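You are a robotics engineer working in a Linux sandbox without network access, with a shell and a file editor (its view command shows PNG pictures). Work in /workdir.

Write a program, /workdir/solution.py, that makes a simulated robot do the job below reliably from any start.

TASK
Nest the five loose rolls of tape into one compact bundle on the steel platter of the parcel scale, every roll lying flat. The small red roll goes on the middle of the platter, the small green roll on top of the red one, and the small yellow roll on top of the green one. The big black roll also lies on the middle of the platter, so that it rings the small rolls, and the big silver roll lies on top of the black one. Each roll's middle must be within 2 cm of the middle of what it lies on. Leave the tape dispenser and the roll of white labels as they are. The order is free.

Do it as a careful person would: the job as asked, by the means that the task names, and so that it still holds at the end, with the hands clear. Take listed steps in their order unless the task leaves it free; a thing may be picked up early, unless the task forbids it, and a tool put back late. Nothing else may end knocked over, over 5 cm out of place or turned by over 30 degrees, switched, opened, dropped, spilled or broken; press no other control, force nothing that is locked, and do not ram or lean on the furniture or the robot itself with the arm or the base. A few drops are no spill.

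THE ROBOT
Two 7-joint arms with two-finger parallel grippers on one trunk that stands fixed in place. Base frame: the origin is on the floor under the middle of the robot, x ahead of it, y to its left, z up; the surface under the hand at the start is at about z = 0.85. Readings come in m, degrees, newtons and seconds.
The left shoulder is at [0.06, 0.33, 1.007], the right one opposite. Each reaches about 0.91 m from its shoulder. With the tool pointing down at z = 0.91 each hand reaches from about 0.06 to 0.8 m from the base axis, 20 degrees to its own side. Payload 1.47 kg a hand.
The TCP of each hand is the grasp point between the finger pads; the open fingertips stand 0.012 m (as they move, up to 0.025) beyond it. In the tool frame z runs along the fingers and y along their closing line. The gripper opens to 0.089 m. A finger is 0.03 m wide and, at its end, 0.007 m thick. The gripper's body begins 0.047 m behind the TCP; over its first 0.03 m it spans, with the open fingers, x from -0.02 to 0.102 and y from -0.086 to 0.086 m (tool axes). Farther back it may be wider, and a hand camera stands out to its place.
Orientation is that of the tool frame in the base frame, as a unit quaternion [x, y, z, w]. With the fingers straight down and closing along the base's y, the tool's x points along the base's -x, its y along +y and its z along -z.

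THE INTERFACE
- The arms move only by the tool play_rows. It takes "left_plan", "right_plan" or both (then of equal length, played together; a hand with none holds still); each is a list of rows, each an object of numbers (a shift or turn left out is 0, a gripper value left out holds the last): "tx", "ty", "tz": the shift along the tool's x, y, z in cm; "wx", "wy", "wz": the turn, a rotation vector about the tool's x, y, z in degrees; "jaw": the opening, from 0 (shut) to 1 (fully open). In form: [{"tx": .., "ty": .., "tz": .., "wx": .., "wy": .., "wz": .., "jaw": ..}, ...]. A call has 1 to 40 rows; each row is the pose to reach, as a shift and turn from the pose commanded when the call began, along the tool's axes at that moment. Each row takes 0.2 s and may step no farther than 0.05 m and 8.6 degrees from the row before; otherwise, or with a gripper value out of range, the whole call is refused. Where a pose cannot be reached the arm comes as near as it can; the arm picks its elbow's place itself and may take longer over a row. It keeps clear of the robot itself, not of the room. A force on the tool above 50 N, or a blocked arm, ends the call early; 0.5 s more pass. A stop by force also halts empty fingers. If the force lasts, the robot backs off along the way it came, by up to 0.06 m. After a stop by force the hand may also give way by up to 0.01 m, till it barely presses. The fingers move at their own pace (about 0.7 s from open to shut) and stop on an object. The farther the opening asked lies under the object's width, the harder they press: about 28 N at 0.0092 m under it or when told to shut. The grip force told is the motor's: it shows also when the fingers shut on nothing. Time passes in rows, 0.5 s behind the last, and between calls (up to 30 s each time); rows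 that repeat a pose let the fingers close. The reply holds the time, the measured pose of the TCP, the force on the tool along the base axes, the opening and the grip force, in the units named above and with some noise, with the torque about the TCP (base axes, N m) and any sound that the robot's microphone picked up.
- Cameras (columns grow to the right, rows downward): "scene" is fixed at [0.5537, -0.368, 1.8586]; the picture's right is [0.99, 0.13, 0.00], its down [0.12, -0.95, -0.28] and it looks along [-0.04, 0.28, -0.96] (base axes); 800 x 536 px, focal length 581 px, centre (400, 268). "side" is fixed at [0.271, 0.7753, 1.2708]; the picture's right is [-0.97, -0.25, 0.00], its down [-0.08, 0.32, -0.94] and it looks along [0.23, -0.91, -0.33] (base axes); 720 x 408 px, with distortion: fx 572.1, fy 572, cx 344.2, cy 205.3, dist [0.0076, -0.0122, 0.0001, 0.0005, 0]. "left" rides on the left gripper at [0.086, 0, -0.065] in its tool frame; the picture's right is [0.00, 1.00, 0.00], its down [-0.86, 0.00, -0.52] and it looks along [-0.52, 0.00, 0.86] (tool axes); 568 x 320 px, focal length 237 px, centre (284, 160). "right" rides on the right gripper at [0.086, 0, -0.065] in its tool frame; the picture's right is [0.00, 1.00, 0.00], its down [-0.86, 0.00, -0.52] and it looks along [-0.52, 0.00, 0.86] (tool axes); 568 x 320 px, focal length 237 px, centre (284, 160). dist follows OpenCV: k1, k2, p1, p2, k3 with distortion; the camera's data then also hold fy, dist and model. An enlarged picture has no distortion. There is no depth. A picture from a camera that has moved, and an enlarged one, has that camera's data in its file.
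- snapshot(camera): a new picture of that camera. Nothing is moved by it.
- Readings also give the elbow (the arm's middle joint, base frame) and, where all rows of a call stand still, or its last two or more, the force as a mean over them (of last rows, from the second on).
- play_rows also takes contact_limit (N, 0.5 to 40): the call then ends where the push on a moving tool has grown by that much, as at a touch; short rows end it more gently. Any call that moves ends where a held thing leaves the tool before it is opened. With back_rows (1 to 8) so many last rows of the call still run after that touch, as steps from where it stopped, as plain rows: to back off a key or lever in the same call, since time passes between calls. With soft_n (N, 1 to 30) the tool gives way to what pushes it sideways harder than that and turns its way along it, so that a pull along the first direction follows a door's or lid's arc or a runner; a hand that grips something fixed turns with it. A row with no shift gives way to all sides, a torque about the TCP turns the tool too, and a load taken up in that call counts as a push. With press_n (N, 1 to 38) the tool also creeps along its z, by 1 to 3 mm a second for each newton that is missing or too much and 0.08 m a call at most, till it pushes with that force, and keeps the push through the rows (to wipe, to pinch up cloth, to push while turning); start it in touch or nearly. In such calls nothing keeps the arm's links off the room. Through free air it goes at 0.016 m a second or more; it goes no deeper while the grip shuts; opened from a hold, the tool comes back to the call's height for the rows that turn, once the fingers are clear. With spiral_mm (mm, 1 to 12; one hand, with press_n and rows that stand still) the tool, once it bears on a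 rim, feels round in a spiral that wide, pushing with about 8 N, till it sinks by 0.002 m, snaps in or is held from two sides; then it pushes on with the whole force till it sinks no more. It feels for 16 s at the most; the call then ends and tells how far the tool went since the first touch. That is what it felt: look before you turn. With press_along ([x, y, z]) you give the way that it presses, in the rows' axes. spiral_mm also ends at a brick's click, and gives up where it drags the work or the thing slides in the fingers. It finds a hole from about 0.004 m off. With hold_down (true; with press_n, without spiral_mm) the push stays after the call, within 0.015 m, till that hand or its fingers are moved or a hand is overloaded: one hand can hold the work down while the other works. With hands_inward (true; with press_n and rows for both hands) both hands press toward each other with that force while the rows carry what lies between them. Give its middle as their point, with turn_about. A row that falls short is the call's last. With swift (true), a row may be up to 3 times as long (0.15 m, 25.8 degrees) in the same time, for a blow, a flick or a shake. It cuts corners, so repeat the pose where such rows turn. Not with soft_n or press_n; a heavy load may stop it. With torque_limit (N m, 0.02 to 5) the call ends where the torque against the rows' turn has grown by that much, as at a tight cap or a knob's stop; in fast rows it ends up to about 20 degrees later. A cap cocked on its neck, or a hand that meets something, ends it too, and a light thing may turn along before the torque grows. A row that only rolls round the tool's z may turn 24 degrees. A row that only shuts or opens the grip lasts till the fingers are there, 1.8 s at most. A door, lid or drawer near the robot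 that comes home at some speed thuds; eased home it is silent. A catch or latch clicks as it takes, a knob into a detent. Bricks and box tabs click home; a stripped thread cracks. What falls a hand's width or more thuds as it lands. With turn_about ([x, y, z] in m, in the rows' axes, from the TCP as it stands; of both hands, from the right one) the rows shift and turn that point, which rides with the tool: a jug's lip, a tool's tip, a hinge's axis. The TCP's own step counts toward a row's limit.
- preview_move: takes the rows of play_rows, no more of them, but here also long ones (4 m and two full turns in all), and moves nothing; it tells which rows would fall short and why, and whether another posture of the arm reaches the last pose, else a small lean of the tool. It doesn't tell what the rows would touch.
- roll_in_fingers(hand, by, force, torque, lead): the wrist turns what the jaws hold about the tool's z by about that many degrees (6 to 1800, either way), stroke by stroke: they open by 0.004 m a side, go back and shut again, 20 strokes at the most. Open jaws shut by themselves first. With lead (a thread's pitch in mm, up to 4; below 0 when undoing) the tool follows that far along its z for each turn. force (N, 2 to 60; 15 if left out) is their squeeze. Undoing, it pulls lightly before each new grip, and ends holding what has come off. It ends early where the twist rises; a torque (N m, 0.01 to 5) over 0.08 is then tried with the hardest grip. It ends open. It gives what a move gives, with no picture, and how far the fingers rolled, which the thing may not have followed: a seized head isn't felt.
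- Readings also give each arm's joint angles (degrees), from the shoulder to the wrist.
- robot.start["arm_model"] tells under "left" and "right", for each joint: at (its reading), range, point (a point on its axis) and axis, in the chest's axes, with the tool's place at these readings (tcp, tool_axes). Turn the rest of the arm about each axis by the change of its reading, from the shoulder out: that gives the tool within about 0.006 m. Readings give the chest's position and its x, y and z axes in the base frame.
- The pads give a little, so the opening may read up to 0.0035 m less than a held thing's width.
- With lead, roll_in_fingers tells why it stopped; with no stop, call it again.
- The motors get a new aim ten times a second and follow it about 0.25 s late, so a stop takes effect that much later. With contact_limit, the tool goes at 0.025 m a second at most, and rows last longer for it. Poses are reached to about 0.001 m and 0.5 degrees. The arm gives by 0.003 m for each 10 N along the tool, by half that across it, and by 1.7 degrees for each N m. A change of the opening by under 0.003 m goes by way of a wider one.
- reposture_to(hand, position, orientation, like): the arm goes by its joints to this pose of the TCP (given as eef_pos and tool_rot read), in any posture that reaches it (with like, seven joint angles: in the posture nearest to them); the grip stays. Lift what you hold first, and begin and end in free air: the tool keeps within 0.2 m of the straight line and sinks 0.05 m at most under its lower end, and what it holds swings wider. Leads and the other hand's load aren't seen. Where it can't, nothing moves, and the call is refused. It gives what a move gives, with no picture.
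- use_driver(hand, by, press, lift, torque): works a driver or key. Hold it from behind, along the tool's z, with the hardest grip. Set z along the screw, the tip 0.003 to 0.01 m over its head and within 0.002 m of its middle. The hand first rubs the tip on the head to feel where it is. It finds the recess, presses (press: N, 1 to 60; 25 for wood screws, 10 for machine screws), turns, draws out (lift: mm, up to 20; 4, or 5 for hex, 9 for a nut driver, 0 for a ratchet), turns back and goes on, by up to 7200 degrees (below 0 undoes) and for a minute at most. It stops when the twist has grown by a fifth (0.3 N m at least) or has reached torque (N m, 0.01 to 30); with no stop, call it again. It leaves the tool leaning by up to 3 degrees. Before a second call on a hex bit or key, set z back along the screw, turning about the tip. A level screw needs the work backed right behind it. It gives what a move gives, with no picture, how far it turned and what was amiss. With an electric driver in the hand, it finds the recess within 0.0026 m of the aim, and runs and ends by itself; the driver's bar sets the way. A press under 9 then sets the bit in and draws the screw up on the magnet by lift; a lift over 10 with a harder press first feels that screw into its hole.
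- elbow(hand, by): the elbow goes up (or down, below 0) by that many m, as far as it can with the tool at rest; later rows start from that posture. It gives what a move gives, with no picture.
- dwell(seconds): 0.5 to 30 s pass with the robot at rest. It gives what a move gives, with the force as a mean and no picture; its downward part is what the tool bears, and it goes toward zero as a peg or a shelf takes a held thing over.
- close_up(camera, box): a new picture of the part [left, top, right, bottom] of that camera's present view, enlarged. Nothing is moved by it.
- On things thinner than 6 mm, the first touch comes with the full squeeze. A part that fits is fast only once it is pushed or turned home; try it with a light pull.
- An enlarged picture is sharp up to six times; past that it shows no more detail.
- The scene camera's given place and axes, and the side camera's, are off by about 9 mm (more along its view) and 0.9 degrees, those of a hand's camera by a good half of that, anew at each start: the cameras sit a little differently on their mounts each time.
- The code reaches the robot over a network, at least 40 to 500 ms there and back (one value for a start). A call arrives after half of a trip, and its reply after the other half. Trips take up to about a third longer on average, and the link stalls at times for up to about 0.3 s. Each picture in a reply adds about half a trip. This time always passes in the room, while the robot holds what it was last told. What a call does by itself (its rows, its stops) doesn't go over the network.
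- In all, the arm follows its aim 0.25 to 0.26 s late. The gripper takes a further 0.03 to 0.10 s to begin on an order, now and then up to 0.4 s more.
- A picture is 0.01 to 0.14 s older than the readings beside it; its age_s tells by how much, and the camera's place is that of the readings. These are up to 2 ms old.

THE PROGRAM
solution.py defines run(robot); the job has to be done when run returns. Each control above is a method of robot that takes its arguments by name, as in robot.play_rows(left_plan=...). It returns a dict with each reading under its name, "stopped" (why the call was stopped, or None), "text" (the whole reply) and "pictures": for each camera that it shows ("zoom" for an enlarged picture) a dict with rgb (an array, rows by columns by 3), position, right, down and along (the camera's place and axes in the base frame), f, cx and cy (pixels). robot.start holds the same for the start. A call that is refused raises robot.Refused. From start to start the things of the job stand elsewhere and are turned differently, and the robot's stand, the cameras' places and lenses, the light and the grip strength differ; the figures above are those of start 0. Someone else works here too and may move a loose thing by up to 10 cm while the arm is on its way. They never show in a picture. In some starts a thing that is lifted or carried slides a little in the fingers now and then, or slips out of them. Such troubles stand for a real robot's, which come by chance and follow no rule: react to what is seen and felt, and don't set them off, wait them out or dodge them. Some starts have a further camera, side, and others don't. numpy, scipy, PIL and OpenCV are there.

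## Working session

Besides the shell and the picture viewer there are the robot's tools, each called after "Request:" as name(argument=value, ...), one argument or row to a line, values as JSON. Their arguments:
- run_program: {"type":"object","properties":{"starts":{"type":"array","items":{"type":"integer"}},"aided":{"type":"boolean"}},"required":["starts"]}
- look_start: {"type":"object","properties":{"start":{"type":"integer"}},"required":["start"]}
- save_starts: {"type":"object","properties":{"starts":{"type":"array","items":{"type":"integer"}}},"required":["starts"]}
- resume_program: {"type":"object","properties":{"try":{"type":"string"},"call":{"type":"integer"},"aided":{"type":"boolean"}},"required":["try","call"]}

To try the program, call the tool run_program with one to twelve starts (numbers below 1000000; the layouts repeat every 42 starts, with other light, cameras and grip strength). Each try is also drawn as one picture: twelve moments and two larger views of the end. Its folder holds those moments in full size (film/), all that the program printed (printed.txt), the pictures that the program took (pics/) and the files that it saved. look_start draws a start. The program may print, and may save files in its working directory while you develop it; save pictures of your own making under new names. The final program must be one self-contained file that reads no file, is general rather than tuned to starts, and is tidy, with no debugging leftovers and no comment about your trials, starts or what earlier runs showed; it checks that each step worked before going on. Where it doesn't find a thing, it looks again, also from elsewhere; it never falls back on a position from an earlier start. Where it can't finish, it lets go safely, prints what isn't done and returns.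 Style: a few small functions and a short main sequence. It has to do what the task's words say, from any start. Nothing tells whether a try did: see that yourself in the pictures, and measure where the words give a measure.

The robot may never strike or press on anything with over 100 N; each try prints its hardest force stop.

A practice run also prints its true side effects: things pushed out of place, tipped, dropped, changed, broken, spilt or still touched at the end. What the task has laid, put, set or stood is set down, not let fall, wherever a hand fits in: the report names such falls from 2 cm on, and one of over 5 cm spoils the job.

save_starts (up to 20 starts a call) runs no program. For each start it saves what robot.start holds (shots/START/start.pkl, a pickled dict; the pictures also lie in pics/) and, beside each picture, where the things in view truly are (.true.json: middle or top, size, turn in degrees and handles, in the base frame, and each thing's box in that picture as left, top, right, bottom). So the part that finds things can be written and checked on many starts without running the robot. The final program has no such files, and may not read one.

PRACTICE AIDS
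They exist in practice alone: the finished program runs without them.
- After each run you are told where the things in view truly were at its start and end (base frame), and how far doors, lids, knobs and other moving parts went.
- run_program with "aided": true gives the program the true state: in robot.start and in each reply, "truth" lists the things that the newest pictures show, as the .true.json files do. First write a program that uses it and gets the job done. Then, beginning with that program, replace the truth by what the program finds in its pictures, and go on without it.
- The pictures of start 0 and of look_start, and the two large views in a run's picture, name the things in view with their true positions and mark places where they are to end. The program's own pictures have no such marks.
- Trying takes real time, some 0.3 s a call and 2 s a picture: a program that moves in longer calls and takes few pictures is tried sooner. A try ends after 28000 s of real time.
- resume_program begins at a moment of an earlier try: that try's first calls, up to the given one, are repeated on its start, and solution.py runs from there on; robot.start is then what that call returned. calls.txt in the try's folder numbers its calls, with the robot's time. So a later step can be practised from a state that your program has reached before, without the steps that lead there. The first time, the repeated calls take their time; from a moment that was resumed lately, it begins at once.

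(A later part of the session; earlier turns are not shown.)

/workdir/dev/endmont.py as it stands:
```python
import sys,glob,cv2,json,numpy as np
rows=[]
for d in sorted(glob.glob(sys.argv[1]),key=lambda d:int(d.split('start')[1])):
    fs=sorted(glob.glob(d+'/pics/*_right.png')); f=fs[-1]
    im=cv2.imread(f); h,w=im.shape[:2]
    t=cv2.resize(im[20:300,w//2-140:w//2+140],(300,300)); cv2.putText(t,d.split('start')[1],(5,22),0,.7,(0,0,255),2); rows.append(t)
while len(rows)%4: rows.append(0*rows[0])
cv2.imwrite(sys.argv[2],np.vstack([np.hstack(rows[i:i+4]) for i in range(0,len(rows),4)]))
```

View /workdir/dev/end021.png

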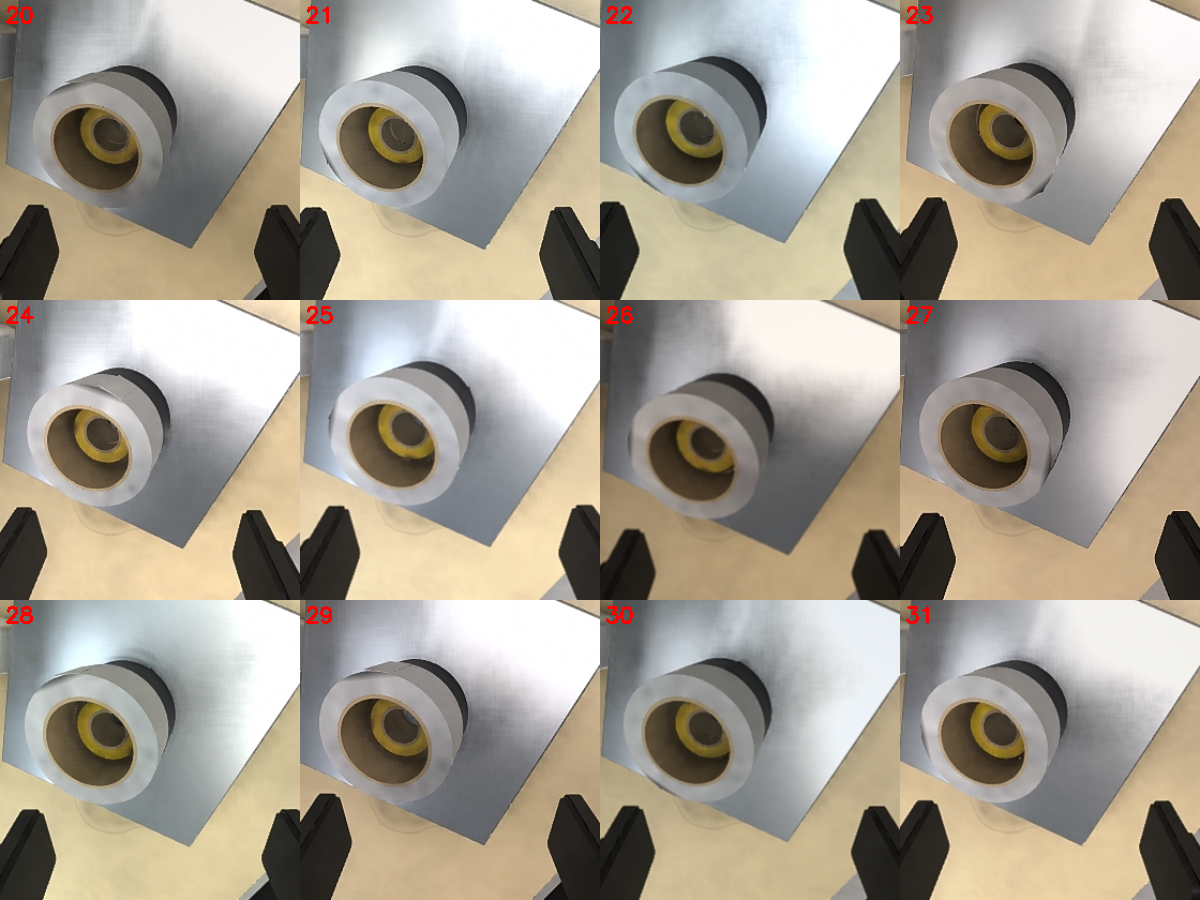

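View /workdir/runs/021_start29/film.png

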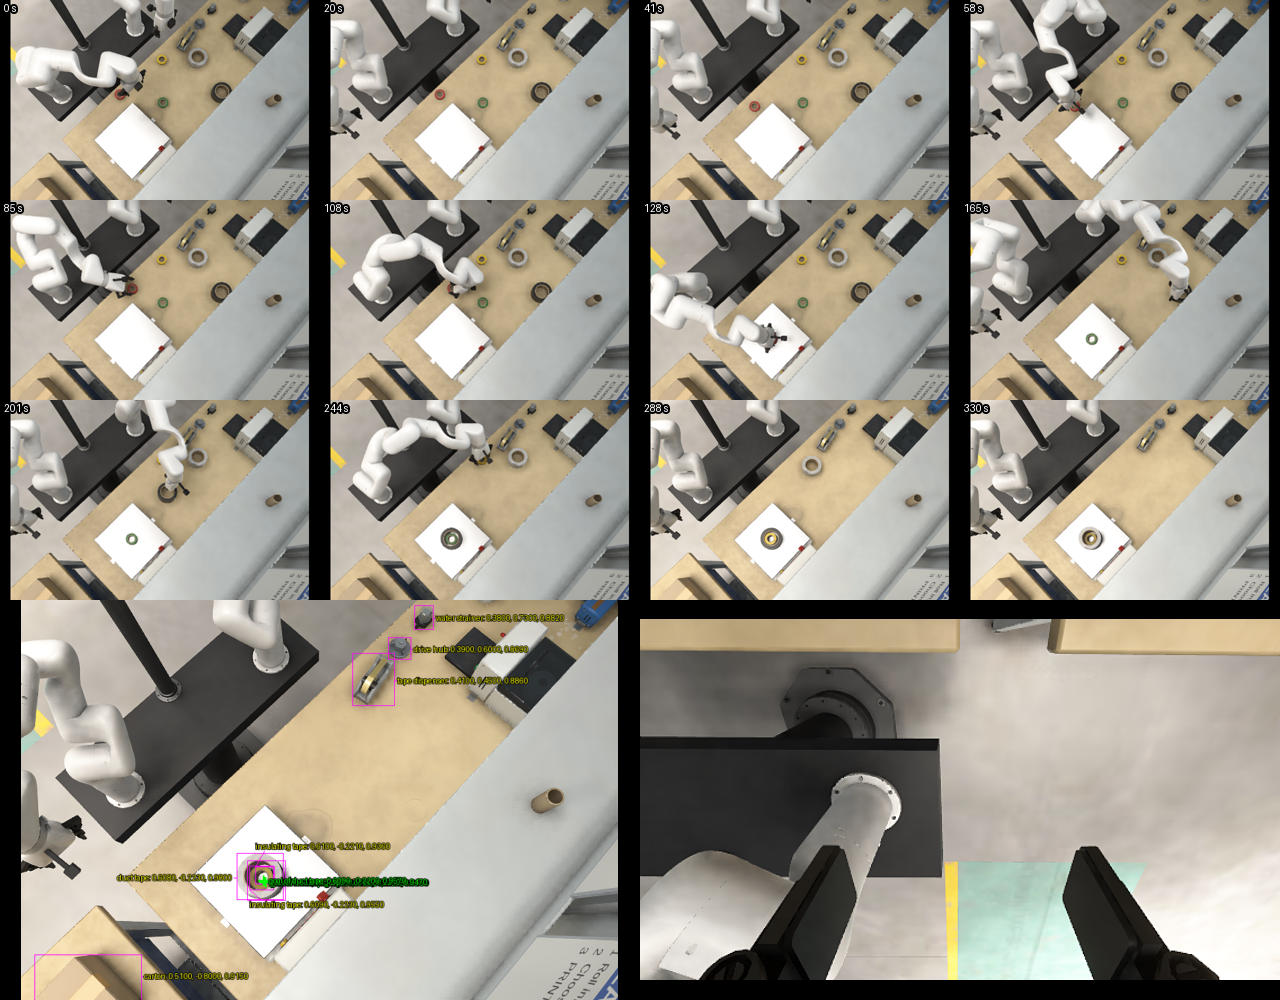

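Request:
run_program(
  starts=[32,33,34,35,36,37,38,39,40,41],
  aided=false,
)

```text
start 32: the program ran to its end; ended at 367 s after 237 calls; force stops 0; side effects: none; picture: runs/022_start32/film.png
truly, at the start (base frame, m): insulating tape middle [0.392, 0.327, 0.859], turned 158.0 degrees; parcel scale platter top [0.66, -0.17, 0.908], turned -90.0 degrees; insulating tape middle [0.729, 0.142, 0.859], turned 147.0 degrees; duct tape middle [0.766, 0.324, 0.874], turned -57.0 degrees; insulating tape middle [0.566, 0.492, 0.859], turned 49.0 degrees; duct tape middle [0.74, 0.601, 0.874], turned -129.0 degrees; tape dispenser middle [0.46, 0.5, 0.886], turned -80.0 degrees; drive hub middle [0.44, 0.65, 0.869], turned 90.0 degrees; parcel scale pan middle [0.66, -0.17, 0.904], slid to -0.0 (shut -0.002, open 0.012); water strainer middle [0.43, 0.78, 0.882], turned 90.0 degrees; label printer print button middle [0.674, 0.728, 0.922], slid to -0.0 (shut 0.0, open 0.004)
truly, at the end (base frame, m): insulating tape middle [0.661, -0.171, 0.917], turned 159.0 degrees; parcel scale platter top [0.66, -0.17, 0.908], turned -90.0 degrees; insulating tape middle [0.664, -0.173, 0.936], turned 141.0 degrees; duct tape middle [0.662, -0.173, 0.932], turned -53.0 degrees; insulating tape middle [0.661, -0.175, 0.955], turned 45.0 degrees; duct tape middle [0.661, -0.176, 0.98], turned -135.0 degrees; tape dispenser middle [0.46, 0.5, 0.886], turned -80.0 degrees; drive hub middle [0.44, 0.65, 0.869], turned 90.0 degrees; water strainer middle [0.43, 0.78, 0.882], turned 90.0 degrees
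truly, parts that move: parcel scale pan slides from -2 (shut) to 12 (open) mm: -0 at the start, -0 to 0.4 on the way, 0.4 at the end; label printer print button slides from 0 (shut) to 4 (open) mm: -0 at the start, -0 to -0 on the way, -0 at the end; parcel scale tare button slides from 0 (shut) to 4 (open) mm: -0 at the start, -0 to -0 on the way, -0 at the end; parcel scale power switch turns from 0 (shut) to 90 (open) degrees: 90 at the start, 90 to 90 on the way, 90 at the end; packing bench top drawer slides from 0 (shut) to 382 (open) mm: 0 at the start, 0 to 0 on the way, 0 at the end; packing bench middle drawer slides from 0 (shut) to 382 (open) mm: 0 at the start, 0 to 0 on the way, 0 at the end; label printer label dial turns from 0 (shut) to 120 (open) degrees: 0 at the start, 0 to 0 on the way, 0 at the end; label printer power switch turns from 0 (shut) to 90 (open) degrees: 90 at the start, 90 to 90 on the way, 90 at the end
the green roll left the fingers
the silver roll left the fingers
All five rolls are nested on the platter.

start 33: the program ran to its end; ended at 360 s after 203 calls; force stops 0; side effects: none; picture: runs/022_start33/film.png
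truly, at the start (base frame, m): insulating tape middle [0.464, 0.188, 0.859], turned -152.0 degrees; parcel scale platter top [0.71, -0.17, 0.908], turned -90.0 degrees; insulating tape middle [0.704, 0.1, 0.859], turned -118.0 degrees; duct tape middle [0.739, 0.329, 0.874], turned -27.0 degrees; insulating tape middle [0.582, 0.336, 0.859], turned -9.0 degrees; duct tape middle [0.758, 0.499, 0.874], turned 94.0 degrees; tape dispenser middle [0.51, 0.5, 0.886], turned -80.0 degrees; parcel scale pan middle [0.71, -0.17, 0.904], slid to -0.0 (shut -0.002, open 0.012); drive hub middle [0.49, 0.65, 0.869], turned 90.0 degrees
truly, at the end (base frame, m): insulating tape middle [0.71, -0.17, 0.917], turned -152.0 degrees; parcel scale platter top [0.71, -0.17, 0.908], turned -90.0 degrees; insulating tape middle [0.71, -0.169, 0.936], turned -132.0 degrees; duct tape middle [0.71, -0.17, 0.932], turned -58.0 degrees; insulating tape middle [0.711, -0.168, 0.955], turned -12.0 degrees; duct tape middle [0.711, -0.17, 0.98], turned 55.0 degrees; tape dispenser middle [0.51, 0.5, 0.886], turned -80.0 degrees; drive hub middle [0.49, 0.65, 0.869], turned 90.0 degrees; water strainer middle [0.48, 0.78, 0.882], turned 90.0 degrees
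truly, parts that move: parcel scale pan slides from -2 (shut) to 12 (open) mm: -0 at the start, -0 to 0.4 on the way, 0.4 at the end; parcel scale tare button slides from 0 (shut) to 4 (open) mm: -0 at the start, -0 to -0 on the way, -0 at the end; parcel scale power switch turns from 0 (shut) to 90 (open) degrees: 90 at the start, 90 to 90 on the way, 90 at the end; packing bench top drawer slides from 0 (shut) to 382 (open) mm: 0 at the start, 0 to 0 on the way, 0 at the end; packing bench middle drawer slides from 0 (shut) to 382 (open) mm: 0 at the start, 0 to 0 on the way, 0 at the end; label printer label dial turns from 0 (shut) to 120 (open) degrees: 0 at the start, 0 to 0 on the way, 0 at the end; label printer lid turns from 0 (shut) to 88 (open) degrees: -0 at the start, -0 to -0 on the way, -0 at the end; label printer power switch turns from 0 (shut) to 90 (open) degrees: 90 at the start, 90 to 90 on the way, 90 at the end
All five rolls are nested on the platter.

start 34: the program ran to its end; ended at 248 s after 184 calls; force stops 0; side effects: none; picture: runs/022_start34/film.png
truly, at the start (base frame, m): insulating tape middle [0.519, -0.008, 0.859], turned 89.0 degrees; parcel scale platter top [0.66, -0.22, 0.908], turned -90.0 degrees; insulating tape middle [0.592, 0.321, 0.859], turned 116.0 degrees; duct tape middle [0.766, 0.346, 0.874], turned -67.0 degrees; insulating tape middle [0.405, 0.101, 0.859], turned 112.0 degrees; duct tape middle [0.848, 0.165, 0.874], turned -34.0 degrees; tape dispenser middle [0.46, 0.45, 0.886], turned -80.0 degrees; parcel scale pan middle [0.66, -0.22, 0.904], slid to -0.0 (shut -0.002, open 0.012); drive hub middle [0.44, 0.6, 0.869], turned 90.0 degrees
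truly, at the end (base frame, m): insulating tape middle [0.66, -0.219, 0.917], turned 90.0 degrees; parcel scale platter top [0.66, -0.22, 0.908], turned -90.0 degrees; insulating tape middle [0.66, -0.219, 0.936], turned 116.0 degrees; duct tape middle [0.661, -0.22, 0.932], turned -68.0 degrees; insulating tape middle [0.659, -0.221, 0.955], turned 111.0 degrees; duct tape middle [0.66, -0.221, 0.98], turned -31.0 degrees; tape dispenser middle [0.46, 0.45, 0.886], turned -80.0 degrees; drive hub middle [0.44, 0.6, 0.869], turned 90.0 degrees; water strainer middle [0.43, 0.73, 0.882], turned 90.0 degrees
truly, parts that move: parcel scale pan slides from -2 (shut) to 12 (open) mm: -0 at the start, -0 to 0.4 on the way, 0.4 at the end; parcel scale tare button slides from 0 (shut) to 4 (open) mm: -0 at the start, -0 to -0 on the way, -0 at the end; parcel scale power switch turns from 0 (shut) to 90 (open) degrees: 90 at the start, 90 to 90 on the way, 90 at the end; packing bench top drawer slides from 0 (shut) to 382 (open) mm: 0 at the start, 0 to 0 on the way, 0 at the end; packing bench middle drawer slides from 0 (shut) to 382 (open) mm: 0 at the start, 0 to 0 on the way, 0 at the end; label printer print button slides from 0 (shut) to 4 (open) mm: -0 at the start, -0 to -0 on the way, -0 at the end; label printer label dial turns from 0 (shut) to 120 (open) degrees: 0 at the start, 0 to 0 on the way, 0 at the end
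All five rolls are nested on the platter.

start 35: the program ran to its end; ended at 294 s after 189 calls; force stops 0; side effects: none; picture: runs/022_start35/film.png
truly, at the start (base frame, m): insulating tape middle [0.46, -0.03, 0.859], turned -91.0 degrees; parcel scale platter top [0.66, -0.17, 0.908], turned -90.0 degrees; insulating tape middle [0.393, -0.125, 0.859], turned 76.0 degrees; duct tape middle [0.645, 0.142, 0.874], turned 19.0 degrees; insulating tape middle [0.437, 0.37, 0.859], turned 96.0 degrees; duct tape middle [0.706, 0.449, 0.874], turned -99.0 degrees; tape dispenser middle [0.46, 0.5, 0.886], turned -80.0 degrees; parcel scale pan middle [0.66, -0.17, 0.904], slid to -0.0 (shut -0.002, open 0.012)
truly, at the end (base frame, m): insulating tape middle [0.661, -0.17, 0.917], turned -91.0 degrees; parcel scale platter top [0.66, -0.17, 0.908], turned -90.0 degrees; insulating tape middle [0.661, -0.17, 0.936], turned 75.0 degrees; duct tape middle [0.661, -0.171, 0.932], turned 22.0 degrees; insulating tape middle [0.66, -0.171, 0.955], turned 97.0 degrees; duct tape middle [0.661, -0.17, 0.98], turned -94.0 degrees; tape dispenser middle [0.46, 0.5, 0.886], turned -80.0 degrees; drive hub middle [0.44, 0.65, 0.869], turned 90.0 degrees; water strainer middle [0.43, 0.78, 0.882], turned 90.0 degrees; carton middle [0.56, -0.75, 0.915], turned -87.0 degrees
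truly, parts that move: parcel scale pan slides from -2 (shut) to 12 (open) mm: -0 at the start, -0 to 0.4 on the way, 0.4 at the end; parcel scale tare button slides from 0 (shut) to 4 (open) mm: -0 at the start, -0 to -0 on the way, -0 at the end; parcel scale power switch turns from 0 (shut) to 90 (open) degrees: 90 at the start, 90 to 90 on the way, 90 at the end; packing bench top drawer slides from 0 (shut) to 382 (open) mm: 0 at the start, 0 to 0 on the way, 0 at the end; packing bench middle drawer slides from 0 (shut) to 382 (open) mm: 0 at the start, 0 to 0 on the way, 0 at the end
All five rolls are nested on the platter.

start 36: the program ran to its end; ended at 371 s after 215 calls; force stops 0; side effects: none; picture: runs/022_start36/film.png
truly, at the start (base frame, m): insulating tape middle [0.405, -0.112, 0.859], turned 17.0 degrees; parcel scale platter top [0.66, -0.22, 0.908], turned -90.0 degrees; insulating tape middle [0.588, 0.305, 0.859], turned 173.0 degrees; duct tape middle [0.725, 0.006, 0.874], turned 115.0 degrees; insulating tape middle [0.582, 0.41, 0.859], turned 173.0 degrees; duct tape middle [0.707, 0.382, 0.874], turned -174.0 degrees; parcel scale pan middle [0.66, -0.22, 0.904], slid to -0.0 (shut -0.002, open 0.012); tape dispenser middle [0.46, 0.45, 0.886], turned -80.0 degrees
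truly, at the end (base frame, m): insulating tape middle [0.66, -0.221, 0.917], turned 16.0 degrees; parcel scale platter top [0.66, -0.22, 0.908], turned -90.0 degrees; insulating tape middle [0.66, -0.221, 0.936], turned 167.0 degrees; duct tape middle [0.659, -0.222, 0.932], turned 159.0 degrees; insulating tape middle [0.659, -0.222, 0.955], turned 167.0 degrees; duct tape middle [0.659, -0.222, 0.98], turned -178.0 degrees; tape dispenser middle [0.46, 0.45, 0.886], turned -80.0 degrees; drive hub middle [0.44, 0.6, 0.869], turned 90.0 degrees; water strainer middle [0.43, 0.73, 0.882], turned 90.0 degrees
truly, parts that move: parcel scale pan slides from -2 (shut) to 12 (open) mm: -0 at the start, -0 to 0.4 on the way, 0.4 at the end; parcel scale tare button slides from 0 (shut) to 4 (open) mm: -0 at the start, -0 to -0 on the way, -0 at the end; parcel scale power switch turns from 0 (shut) to 90 (open) degrees: 90 at the start, 90 to 90 on the way, 90 at the end; packing bench top drawer slides from 0 (shut) to 382 (open) mm: 0 at the start, 0 to 0 on the way, 0 at the end; packing bench middle drawer slides from 0 (shut) to 382 (open) mm: 0 at the start, 0 to 0 on the way, 0 at the end; label printer print button slides from 0 (shut) to 4 (open) mm: -0 at the start, -0 to -0 on the way, -0 at the end; label printer label dial turns from 0 (shut) to 120 (open) degrees: 0 at the start, 0 to 0 on the way, 0 at the end; label printer power switch turns from 0 (shut) to 90 (open) degrees: 90 at the start, 90 to 90 on the way, 90 at the end
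the black roll left the fingers
All five rolls are nested on the platter.

start 37: the program ran to its end; ended at 241 s after 180 calls; force stops 0; side effects: none; picture: runs/022_start37/film.png
truly, at the start (base frame, m): insulating tape middle [0.338, -0.017, 0.859], turned 44.0 degrees; parcel scale platter top [0.56, -0.32, 0.908], turned -90.0 degrees; insulating tape middle [0.57, -0.139, 0.859], turned -113.0 degrees; duct tape middle [0.835, 0.029, 0.874], turned -24.0 degrees; insulating tape middle [0.39, 0.117, 0.859], turned -168.0 degrees; duct tape middle [0.551, 0.304, 0.874], turned 14.0 degrees; tape dispenser middle [0.36, 0.35, 0.886], turned -80.0 degrees; parcel scale pan middle [0.56, -0.32, 0.904], slid to -0.0 (shut -0.002, open 0.012); parcel scale power switch middle [0.717, -0.25, 1.025], turned to 90.0 degrees (shut 0.0, open 90.0); drive hub middle [0.34, 0.5, 0.869], turned 90.0 degrees
truly, at the end (base frame, m): insulating tape middle [0.561, -0.32, 0.917], turned 44.0 degrees; parcel scale platter top [0.56, -0.32, 0.908], turned -90.0 degrees; insulating tape middle [0.562, -0.318, 0.936], turned -113.0 degrees; duct tape middle [0.562, -0.32, 0.932], turned -30.0 degrees; insulating tape middle [0.561, -0.32, 0.955], turned -167.0 degrees; duct tape middle [0.561, -0.321, 0.98], turned 26.0 degrees; drive hub middle [0.34, 0.5, 0.869], turned 90.0 degrees; water strainer middle [0.33, 0.63, 0.882], turned 90.0 degrees; tape dispenser middle [0.36, 0.35, 0.886], turned -80.0 degrees; label printer print button middle [0.574, 0.578, 0.922], slid to -0.0 (shut 0.0, open 0.004); label printer label dial middle [0.569, 0.65, 0.922], turned to 0.0 degrees (shut 0.0, open 120.0); parcel scale pan middle [0.56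, -0.32, 0.904], slid to 0.0004 (shut -0.002, open 0.012); label printer power switch middle [0.569, 0.722, 0.922], turned to 90.0 degrees (shut 0.0, open 90.0)
truly, parts that move: parcel scale pan slides from -2 (shut) to 12 (open) mm: -0 at the start, -0 to 0.4 on the way, 0.4 at the end; parcel scale power switch turns from 0 (shut) to 90 (open) degrees: 90 at the start, 90 to 90 on the way, 90 at the end; label printer print button slides from 0 (shut) to 4 (open) mm: -0 at the start, -0 to -0 on the way, -0 at the end; label printer label dial turns from 0 (shut) to 120 (open) degrees: 0 at the start, 0 to 0 on the way, 0 at the end; label printer power switch turns from 0 (shut) to 90 (open) degrees: 90 at the start, 90 to 90 on the way, 90 at the end; parcel scale tare button slides from 0 (shut) to 4 (open) mm: -0 at the start, -0 to -0 on the way, -0 at the end; packing bench top drawer slides from 0 (shut) to 382 (open) mm: 0 at the start, 0 to 0 on the way, 0 at the end; packing bench middle drawer slides from 0 (shut) to 382 (open) mm: 0 at the start, 0 to 0 on the way, 0 at the end
All five rolls are nested on the platter.

start 38: the program ran to its end; ended at 200 s after 141 calls; force stops 0; side effects: none; picture: runs/022_start38/film.png
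truly, at the start (base frame, m): insulating tape middle [0.447, -0.337, 0.859], turned -143.0 degrees; parcel scale platter top [0.71, -0.27, 0.908], turned -90.0 degrees; insulating tape middle [0.472, -0.18, 0.859], turned 166.0 degrees; duct tape middle [0.716, -0.027, 0.874], turned -161.0 degrees; insulating tape middle [0.54, 0.148, 0.859], turned 107.0 degrees; duct tape middle [0.673, 0.28, 0.874], turned -76.0 degrees; tape dispenser middle [0.51, 0.4, 0.886], turned -80.0 degrees; parcel scale pan middle [0.71, -0.27, 0.904], slid to -0.0 (shut -0.002, open 0.012)
truly, at the end (base frame, m): insulating tape middle [0.71, -0.271, 0.917], turned -143.0 degrees; parcel scale platter top [0.71, -0.27, 0.908], turned -90.0 degrees; insulating tape middle [0.71, -0.271, 0.936], turned 165.0 degrees; duct tape middle [0.709, -0.271, 0.932], turned -124.0 degrees; insulating tape middle [0.709, -0.272, 0.955], turned 107.0 degrees; duct tape middle [0.709, -0.272, 0.98], turned -94.0 degrees; drive hub middle [0.49, 0.55, 0.869], turned 90.0 degrees; tape dispenser middle [0.51, 0.4, 0.886], turned -80.0 degrees; water strainer middle [0.48, 0.68, 0.882], turned 90.0 degrees
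truly, parts that move: parcel scale pan slides from -2 (shut) to 12 (open) mm: -0 at the start, -0 to 0.4 on the way, 0.4 at the end; parcel scale tare button slides from 0 (shut) to 4 (open) mm: -0 at the start, -0 to -0 on the way, -0 at the end; parcel scale power switch turns from 0 (shut) to 90 (open) degrees: 90 at the start, 90 to 90 on the way, 90 at the end; packing bench top drawer slides from 0 (shut) to 382 (open) mm: 0 at the start, 0 to 0 on the way, 0 at the end; packing bench middle drawer slides from 0 (shut) to 382 (open) mm: 0 at the start, 0 to 0 on the way, 0 at the end; label printer print button slides from 0 (shut) to 4 (open) mm: -0 at the start, -0 to -0 on the way, -0 at the end
All five rolls are nested on the platter.

start 39: the program ran to its end; ended at 240 s after 156 calls; force stops 0; side effects: none; picture: runs/022_start39/film.png
truly, at the start (base frame, m): insulating tape middle [0.586, 0.031, 0.859], turned 49.0 degrees; parcel scale platter top [0.71, -0.27, 0.908], turned -90.0 degrees; insulating tape middle [0.479, 0.088, 0.859], turned -96.0 degrees; duct tape middle [0.772, -0.032, 0.874], turned -176.0 degrees; insulating tape middle [0.56, 0.219, 0.859], turned 17.0 degrees; duct tape middle [0.771, 0.38, 0.874], turned -148.0 degrees; tape dispenser middle [0.51, 0.4, 0.886], turned -80.0 degrees
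truly, at the end (base frame, m): insulating tape middle [0.709, -0.271, 0.917], turned 49.0 degrees; parcel scale platter top [0.71, -0.27, 0.908], turned -90.0 degrees; insulating tape middle [0.709, -0.27, 0.936], turned -96.0 degrees; duct tape middle [0.709, -0.273, 0.932], turned 142.0 degrees; insulating tape middle [0.71, -0.272, 0.955], turned 17.0 degrees; duct tape middle [0.71, -0.272, 0.98], turned -165.0 degrees; drive hub middle [0.49, 0.55, 0.869], turned 90.0 degrees; tape dispenser middle [0.51, 0.4, 0.886], turned -80.0 degrees; water strainer middle [0.48, 0.68, 0.882], turned 90.0 degrees
truly, parts that move: parcel scale pan slides from -2 (shut) to 12 (open) mm: -0 at the start, -0 to 0.4 on the way, 0.4 at the end; parcel scale tare button slides from 0 (shut) to 4 (open) mm: -0 at the start, -0 to -0 on the way, -0 at the end; parcel scale power switch turns from 0 (shut) to 90 (open) degrees: 90 at the start, 90 to 90 on the way, 90 at the end; packing bench top drawer slides from 0 (shut) to 382 (open) mm: 0 at the start, 0 to 0 on the way, 0 at the end; packing bench middle drawer slides from 0 (shut) to 382 (open) mm: 0 at the start, 0 to 0 on the way, 0 at the end; label printer print button slides from 0 (shut) to 4 (open) mm: -0 at the start, -0 to -0 on the way, -0 at the end; label printer label dial turns from 0 (shut) to 120 (open) degrees: 0 at the start, 0 to 0 on the way, 0 at the end; label printer lid turns from 0 (shut) to 88 (open) degrees: -0 at the start, -0 to -0 on the way, -0 at the end
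All five rolls are nested on the platter.

start 40: the program ran to its end; ended at 215 s after 157 calls; force stops 0; side effects: none; picture: runs/022_start40/film.png
truly, at the start (base frame, m): insulating tape middle [0.42, -0.136, 0.859], turned 83.0 degrees; parcel scale platter top [0.61, -0.22, 0.908], turned -90.0 degrees; insulating tape middle [0.406, 0.112, 0.859], turned -153.0 degrees; duct tape middle [0.84, 0.093, 0.874], turned 114.0 degrees; insulating tape middle [0.456, 0.272, 0.859], turned 75.0 degrees; duct tape middle [0.778, 0.336, 0.874], turned -119.0 degrees; parcel scale pan middle [0.61, -0.22, 0.904], slid to -0.0 (shut -0.002, open 0.012); tape dispenser middle [0.41, 0.45, 0.886], turned -80.0 degrees; parcel scale power switch middle [0.767, -0.15, 1.025], turned to 90.0 degrees (shut 0.0, open 90.0)
truly, at the end (base frame, m): insulating tape middle [0.609, -0.222, 0.917], turned 83.0 degrees; parcel scale platter top [0.61, -0.22, 0.908], turned -90.0 degrees; insulating tape middle [0.61, -0.224, 0.936], turned -157.0 degrees; duct tape middle [0.609, -0.225, 0.932], turned 114.0 degrees; insulating tape middle [0.608, -0.224, 0.955], turned 76.0 degrees; duct tape middle [0.608, -0.226, 0.98], turned -115.0 degrees; tape dispenser middle [0.41, 0.45, 0.886], turned -80.0 degrees; drive hub middle [0.39, 0.6, 0.869], turned 90.0 degrees; water strainer middle [0.38, 0.73, 0.882], turned 90.0 degrees; carton middle [0.51, -0.8, 0.915], turned -87.0 degrees
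truly, parts that move: parcel scale pan slides from -2 (shut) to 12 (open) mm: -0 at the start, -0 to 0.4 on the way, 0.4 at the end; parcel scale power switch turns from 0 (shut) to 90 (open) degrees: 90 at the start, 90 to 90 on the way, 90 at the end; parcel scale tare button slides from 0 (shut) to 4 (open) mm: -0 at the start, -0 to -0 on the way, -0 at the end; packing bench top drawer slides from 0 (shut) to 382 (open) mm: 0 at the start, 0 to 0 on the way, 0 at the end; packing bench middle drawer slides from 0 (shut) to 382 (open) mm: 0 at the start, 0 to 0 on the way, 0 at the end; label printer print button slides from 0 (shut) to 4 (open) mm: -0 at the start, -0 to -0 on the way, -0 at the end; label printer lid turns from 0 (shut) to 88 (open) degrees: -0 at the start, -0 to -0 on the way, -0 at the end; label printer label dial turns from 0 (shut) to 120 (open) degrees: 0 at the start, 0 to 0 on the way, 0 at the end
All five rolls are nested on the platter.

start 41: the program ran to its end; ended at 177 s after 138 calls; force stops 0; side effects: none; picture: runs/022_start41/film.png
truly, at the start (base frame, m): insulating tape middle [0.382, -0.144, 0.859], turned -71.0 degrees; parcel scale platter top [0.61, -0.22, 0.908], turned -90.0 degrees; insulating tape middle [0.391, 0.069, 0.859], turned 2.0 degrees; duct tape middle [0.681, 0.068, 0.874], turned -48.0 degrees; insulating tape middle [0.455, 0.213, 0.859], turned -86.0 degrees; duct tape middle [0.654, 0.261, 0.874], turned -141.0 degrees; parcel scale pan middle [0.61, -0.22, 0.904], slid to -0.0 (shut -0.002, open 0.012); tape dispenser middle [0.41, 0.45, 0.886], turned -80.0 degrees; parcel scale power switch middle [0.767, -0.15, 1.025], turned to 90.0 degrees (shut 0.0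, open 90.0)
truly, at the end (base frame, m): insulating tape middle [0.61, -0.221, 0.917], turned -72.0 degrees; parcel scale platter top [0.61, -0.22, 0.908], turned -90.0 degrees; insulating tape middle [0.609, -0.222, 0.936], turned 2.0 degrees; duct tape middle [0.61, -0.222, 0.932], turned -25.0 degrees; insulating tape middle [0.608, -0.222, 0.955], turned -85.0 degrees; duct tape middle [0.609, -0.224, 0.98], turned -145.0 degrees; tape dispenser middle [0.41, 0.45, 0.886], turned -80.0 degrees; drive hub middle [0.39, 0.6, 0.869], turned 90.0 degrees; water strainer middle [0.38, 0.73, 0.882], turned 90.0 degrees; carton middle [0.51, -0.8, 0.915], turned -87.0 degrees
truly, parts that move: parcel scale pan slides from -2 (shut) to 12 (open) mm: -0 at the start, -0 to 0.4 on the way, 0.4 at the end; parcel scale power switch turns from 0 (shut) to 90 (open) degrees: 90 at the start, 90 to 90 on the way, 90 at the end; parcel scale tare button slides from 0 (shut) to 4 (open) mm: -0 at the start, -0 to -0 on the way, -0 at the end; packing bench top drawer slides from 0 (shut) to 382 (open) mm: 0 at the start, 0 to 0 on the way, 0 at the end; packing bench middle drawer slides from 0 (shut) to 382 (open) mm: 0 at the start, 0 to 0 on the way, 0 at the end
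All five rolls are nested on the platter.
```

```bash
cd /workdir && python3 dev/endmont.py 'runs/022_*' dev/end022.png; ls dev/v6; for f in dev/v6/solution.py; do cmp $f solution.py && echo same; done; wc -l solution.py; python3 -m py_compile solution.py && echo ok
```

```text
p1_vision.py
p2_motion.py
p3_job.py
solution.py
same
1168 solution.py
ok
```

View /workdir/dev/end022.png

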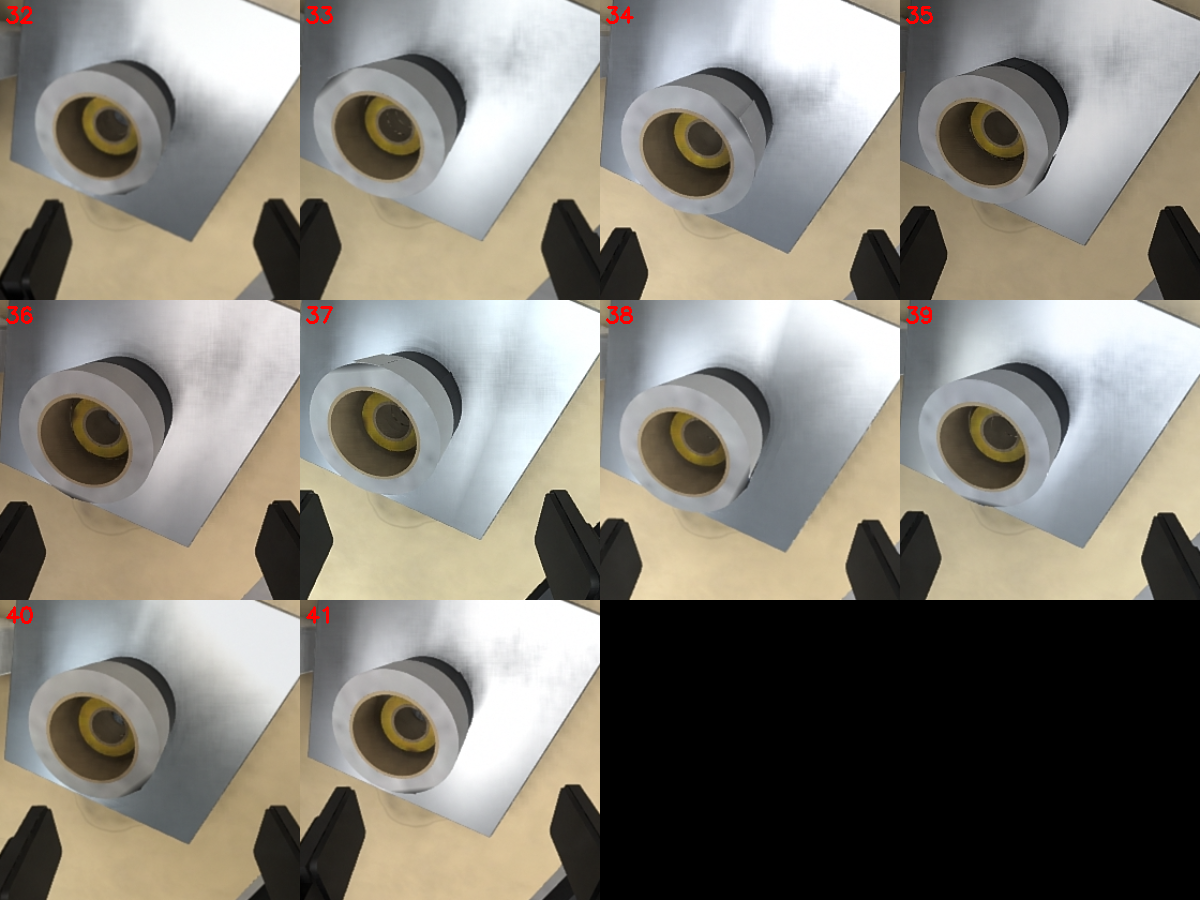

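```bash
cd /workdir && grep -nE "open\(|imread|imwrite|pickle|truth|np\.load|np\.save|DEBUG|debug|TODO|start [0-9]|trial" solution.py; echo "--"; grep -nE "^(import|from) " solution.py; echo "--"; sed -n '/^def run/,$p' solution.py; echo "--"; for d in runs/021_* runs/022_*; do echo "$d: $(tail -n 1 $d/printed.txt)"; done
```

```text
--
8:from collections import namedtuple
9:from itertools import product, takewhile
11:import cv2
12:import numpy as np
13:from scipy import ndimage
14:from scipy.optimize import least_squares
15:from scipy.spatial import cKDTree
16:from scipy.spatial.transform import Rotation
--
def run(robot):
    cell = Cell(robot)
    for hand in cell.hands:
        attempt(hand.unwind)
    for _ in range(16):
        if attempt(take_stock, cell):
            if cell.placed == ORDER:
                break
            attempt(build_bundle, cell)
        withdraw(cell)
    withdraw(cell)
    left = ORDER[len(cell.placed):]
    print("Not done. Not in place: " + ", ".join(left) if left else "All five rolls are nested on the platter.")
--
runs/021_start20: All five rolls are nested on the platter.
runs/021_start21: All five rolls are nested on the platter.
runs/021_start22: All five rolls are nested on the platter.
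runs/021_start23: All five rolls are nested on the platter.
runs/021_start24: All five rolls are nested on the platter.
runs/021_start25: All five rolls are nested on the platter.
runs/021_start26: All five rolls are nested on the platter.
runs/021_start27: All five rolls are nested on the platter.
runs/021_start28: All five rolls are nested on the platter.
runs/021_start29: All five rolls are nested on the platter.
runs/021_start30: All five rolls are nested on the platter.
runs/021_start31: All five rolls are nested on the platter.
runs/022_start32: All five rolls are nested on the platter.
runs/022_start33: All five rolls are nested on the platter.
runs/022_start34: All five rolls are nested on the platter.
runs/022_start35: All five rolls are nested on the platter.
runs/022_start36: All five rolls are nested on the platter.
runs/022_start37: All five rolls are nested on the platter.
runs/022_start38: All five rolls are nested on the platter.
runs/022_start39: All five rolls are nested on the platter.
runs/022_start40: All five rolls are nested on the platter.
runs/022_start41: All five rolls are nested on the platter.
```

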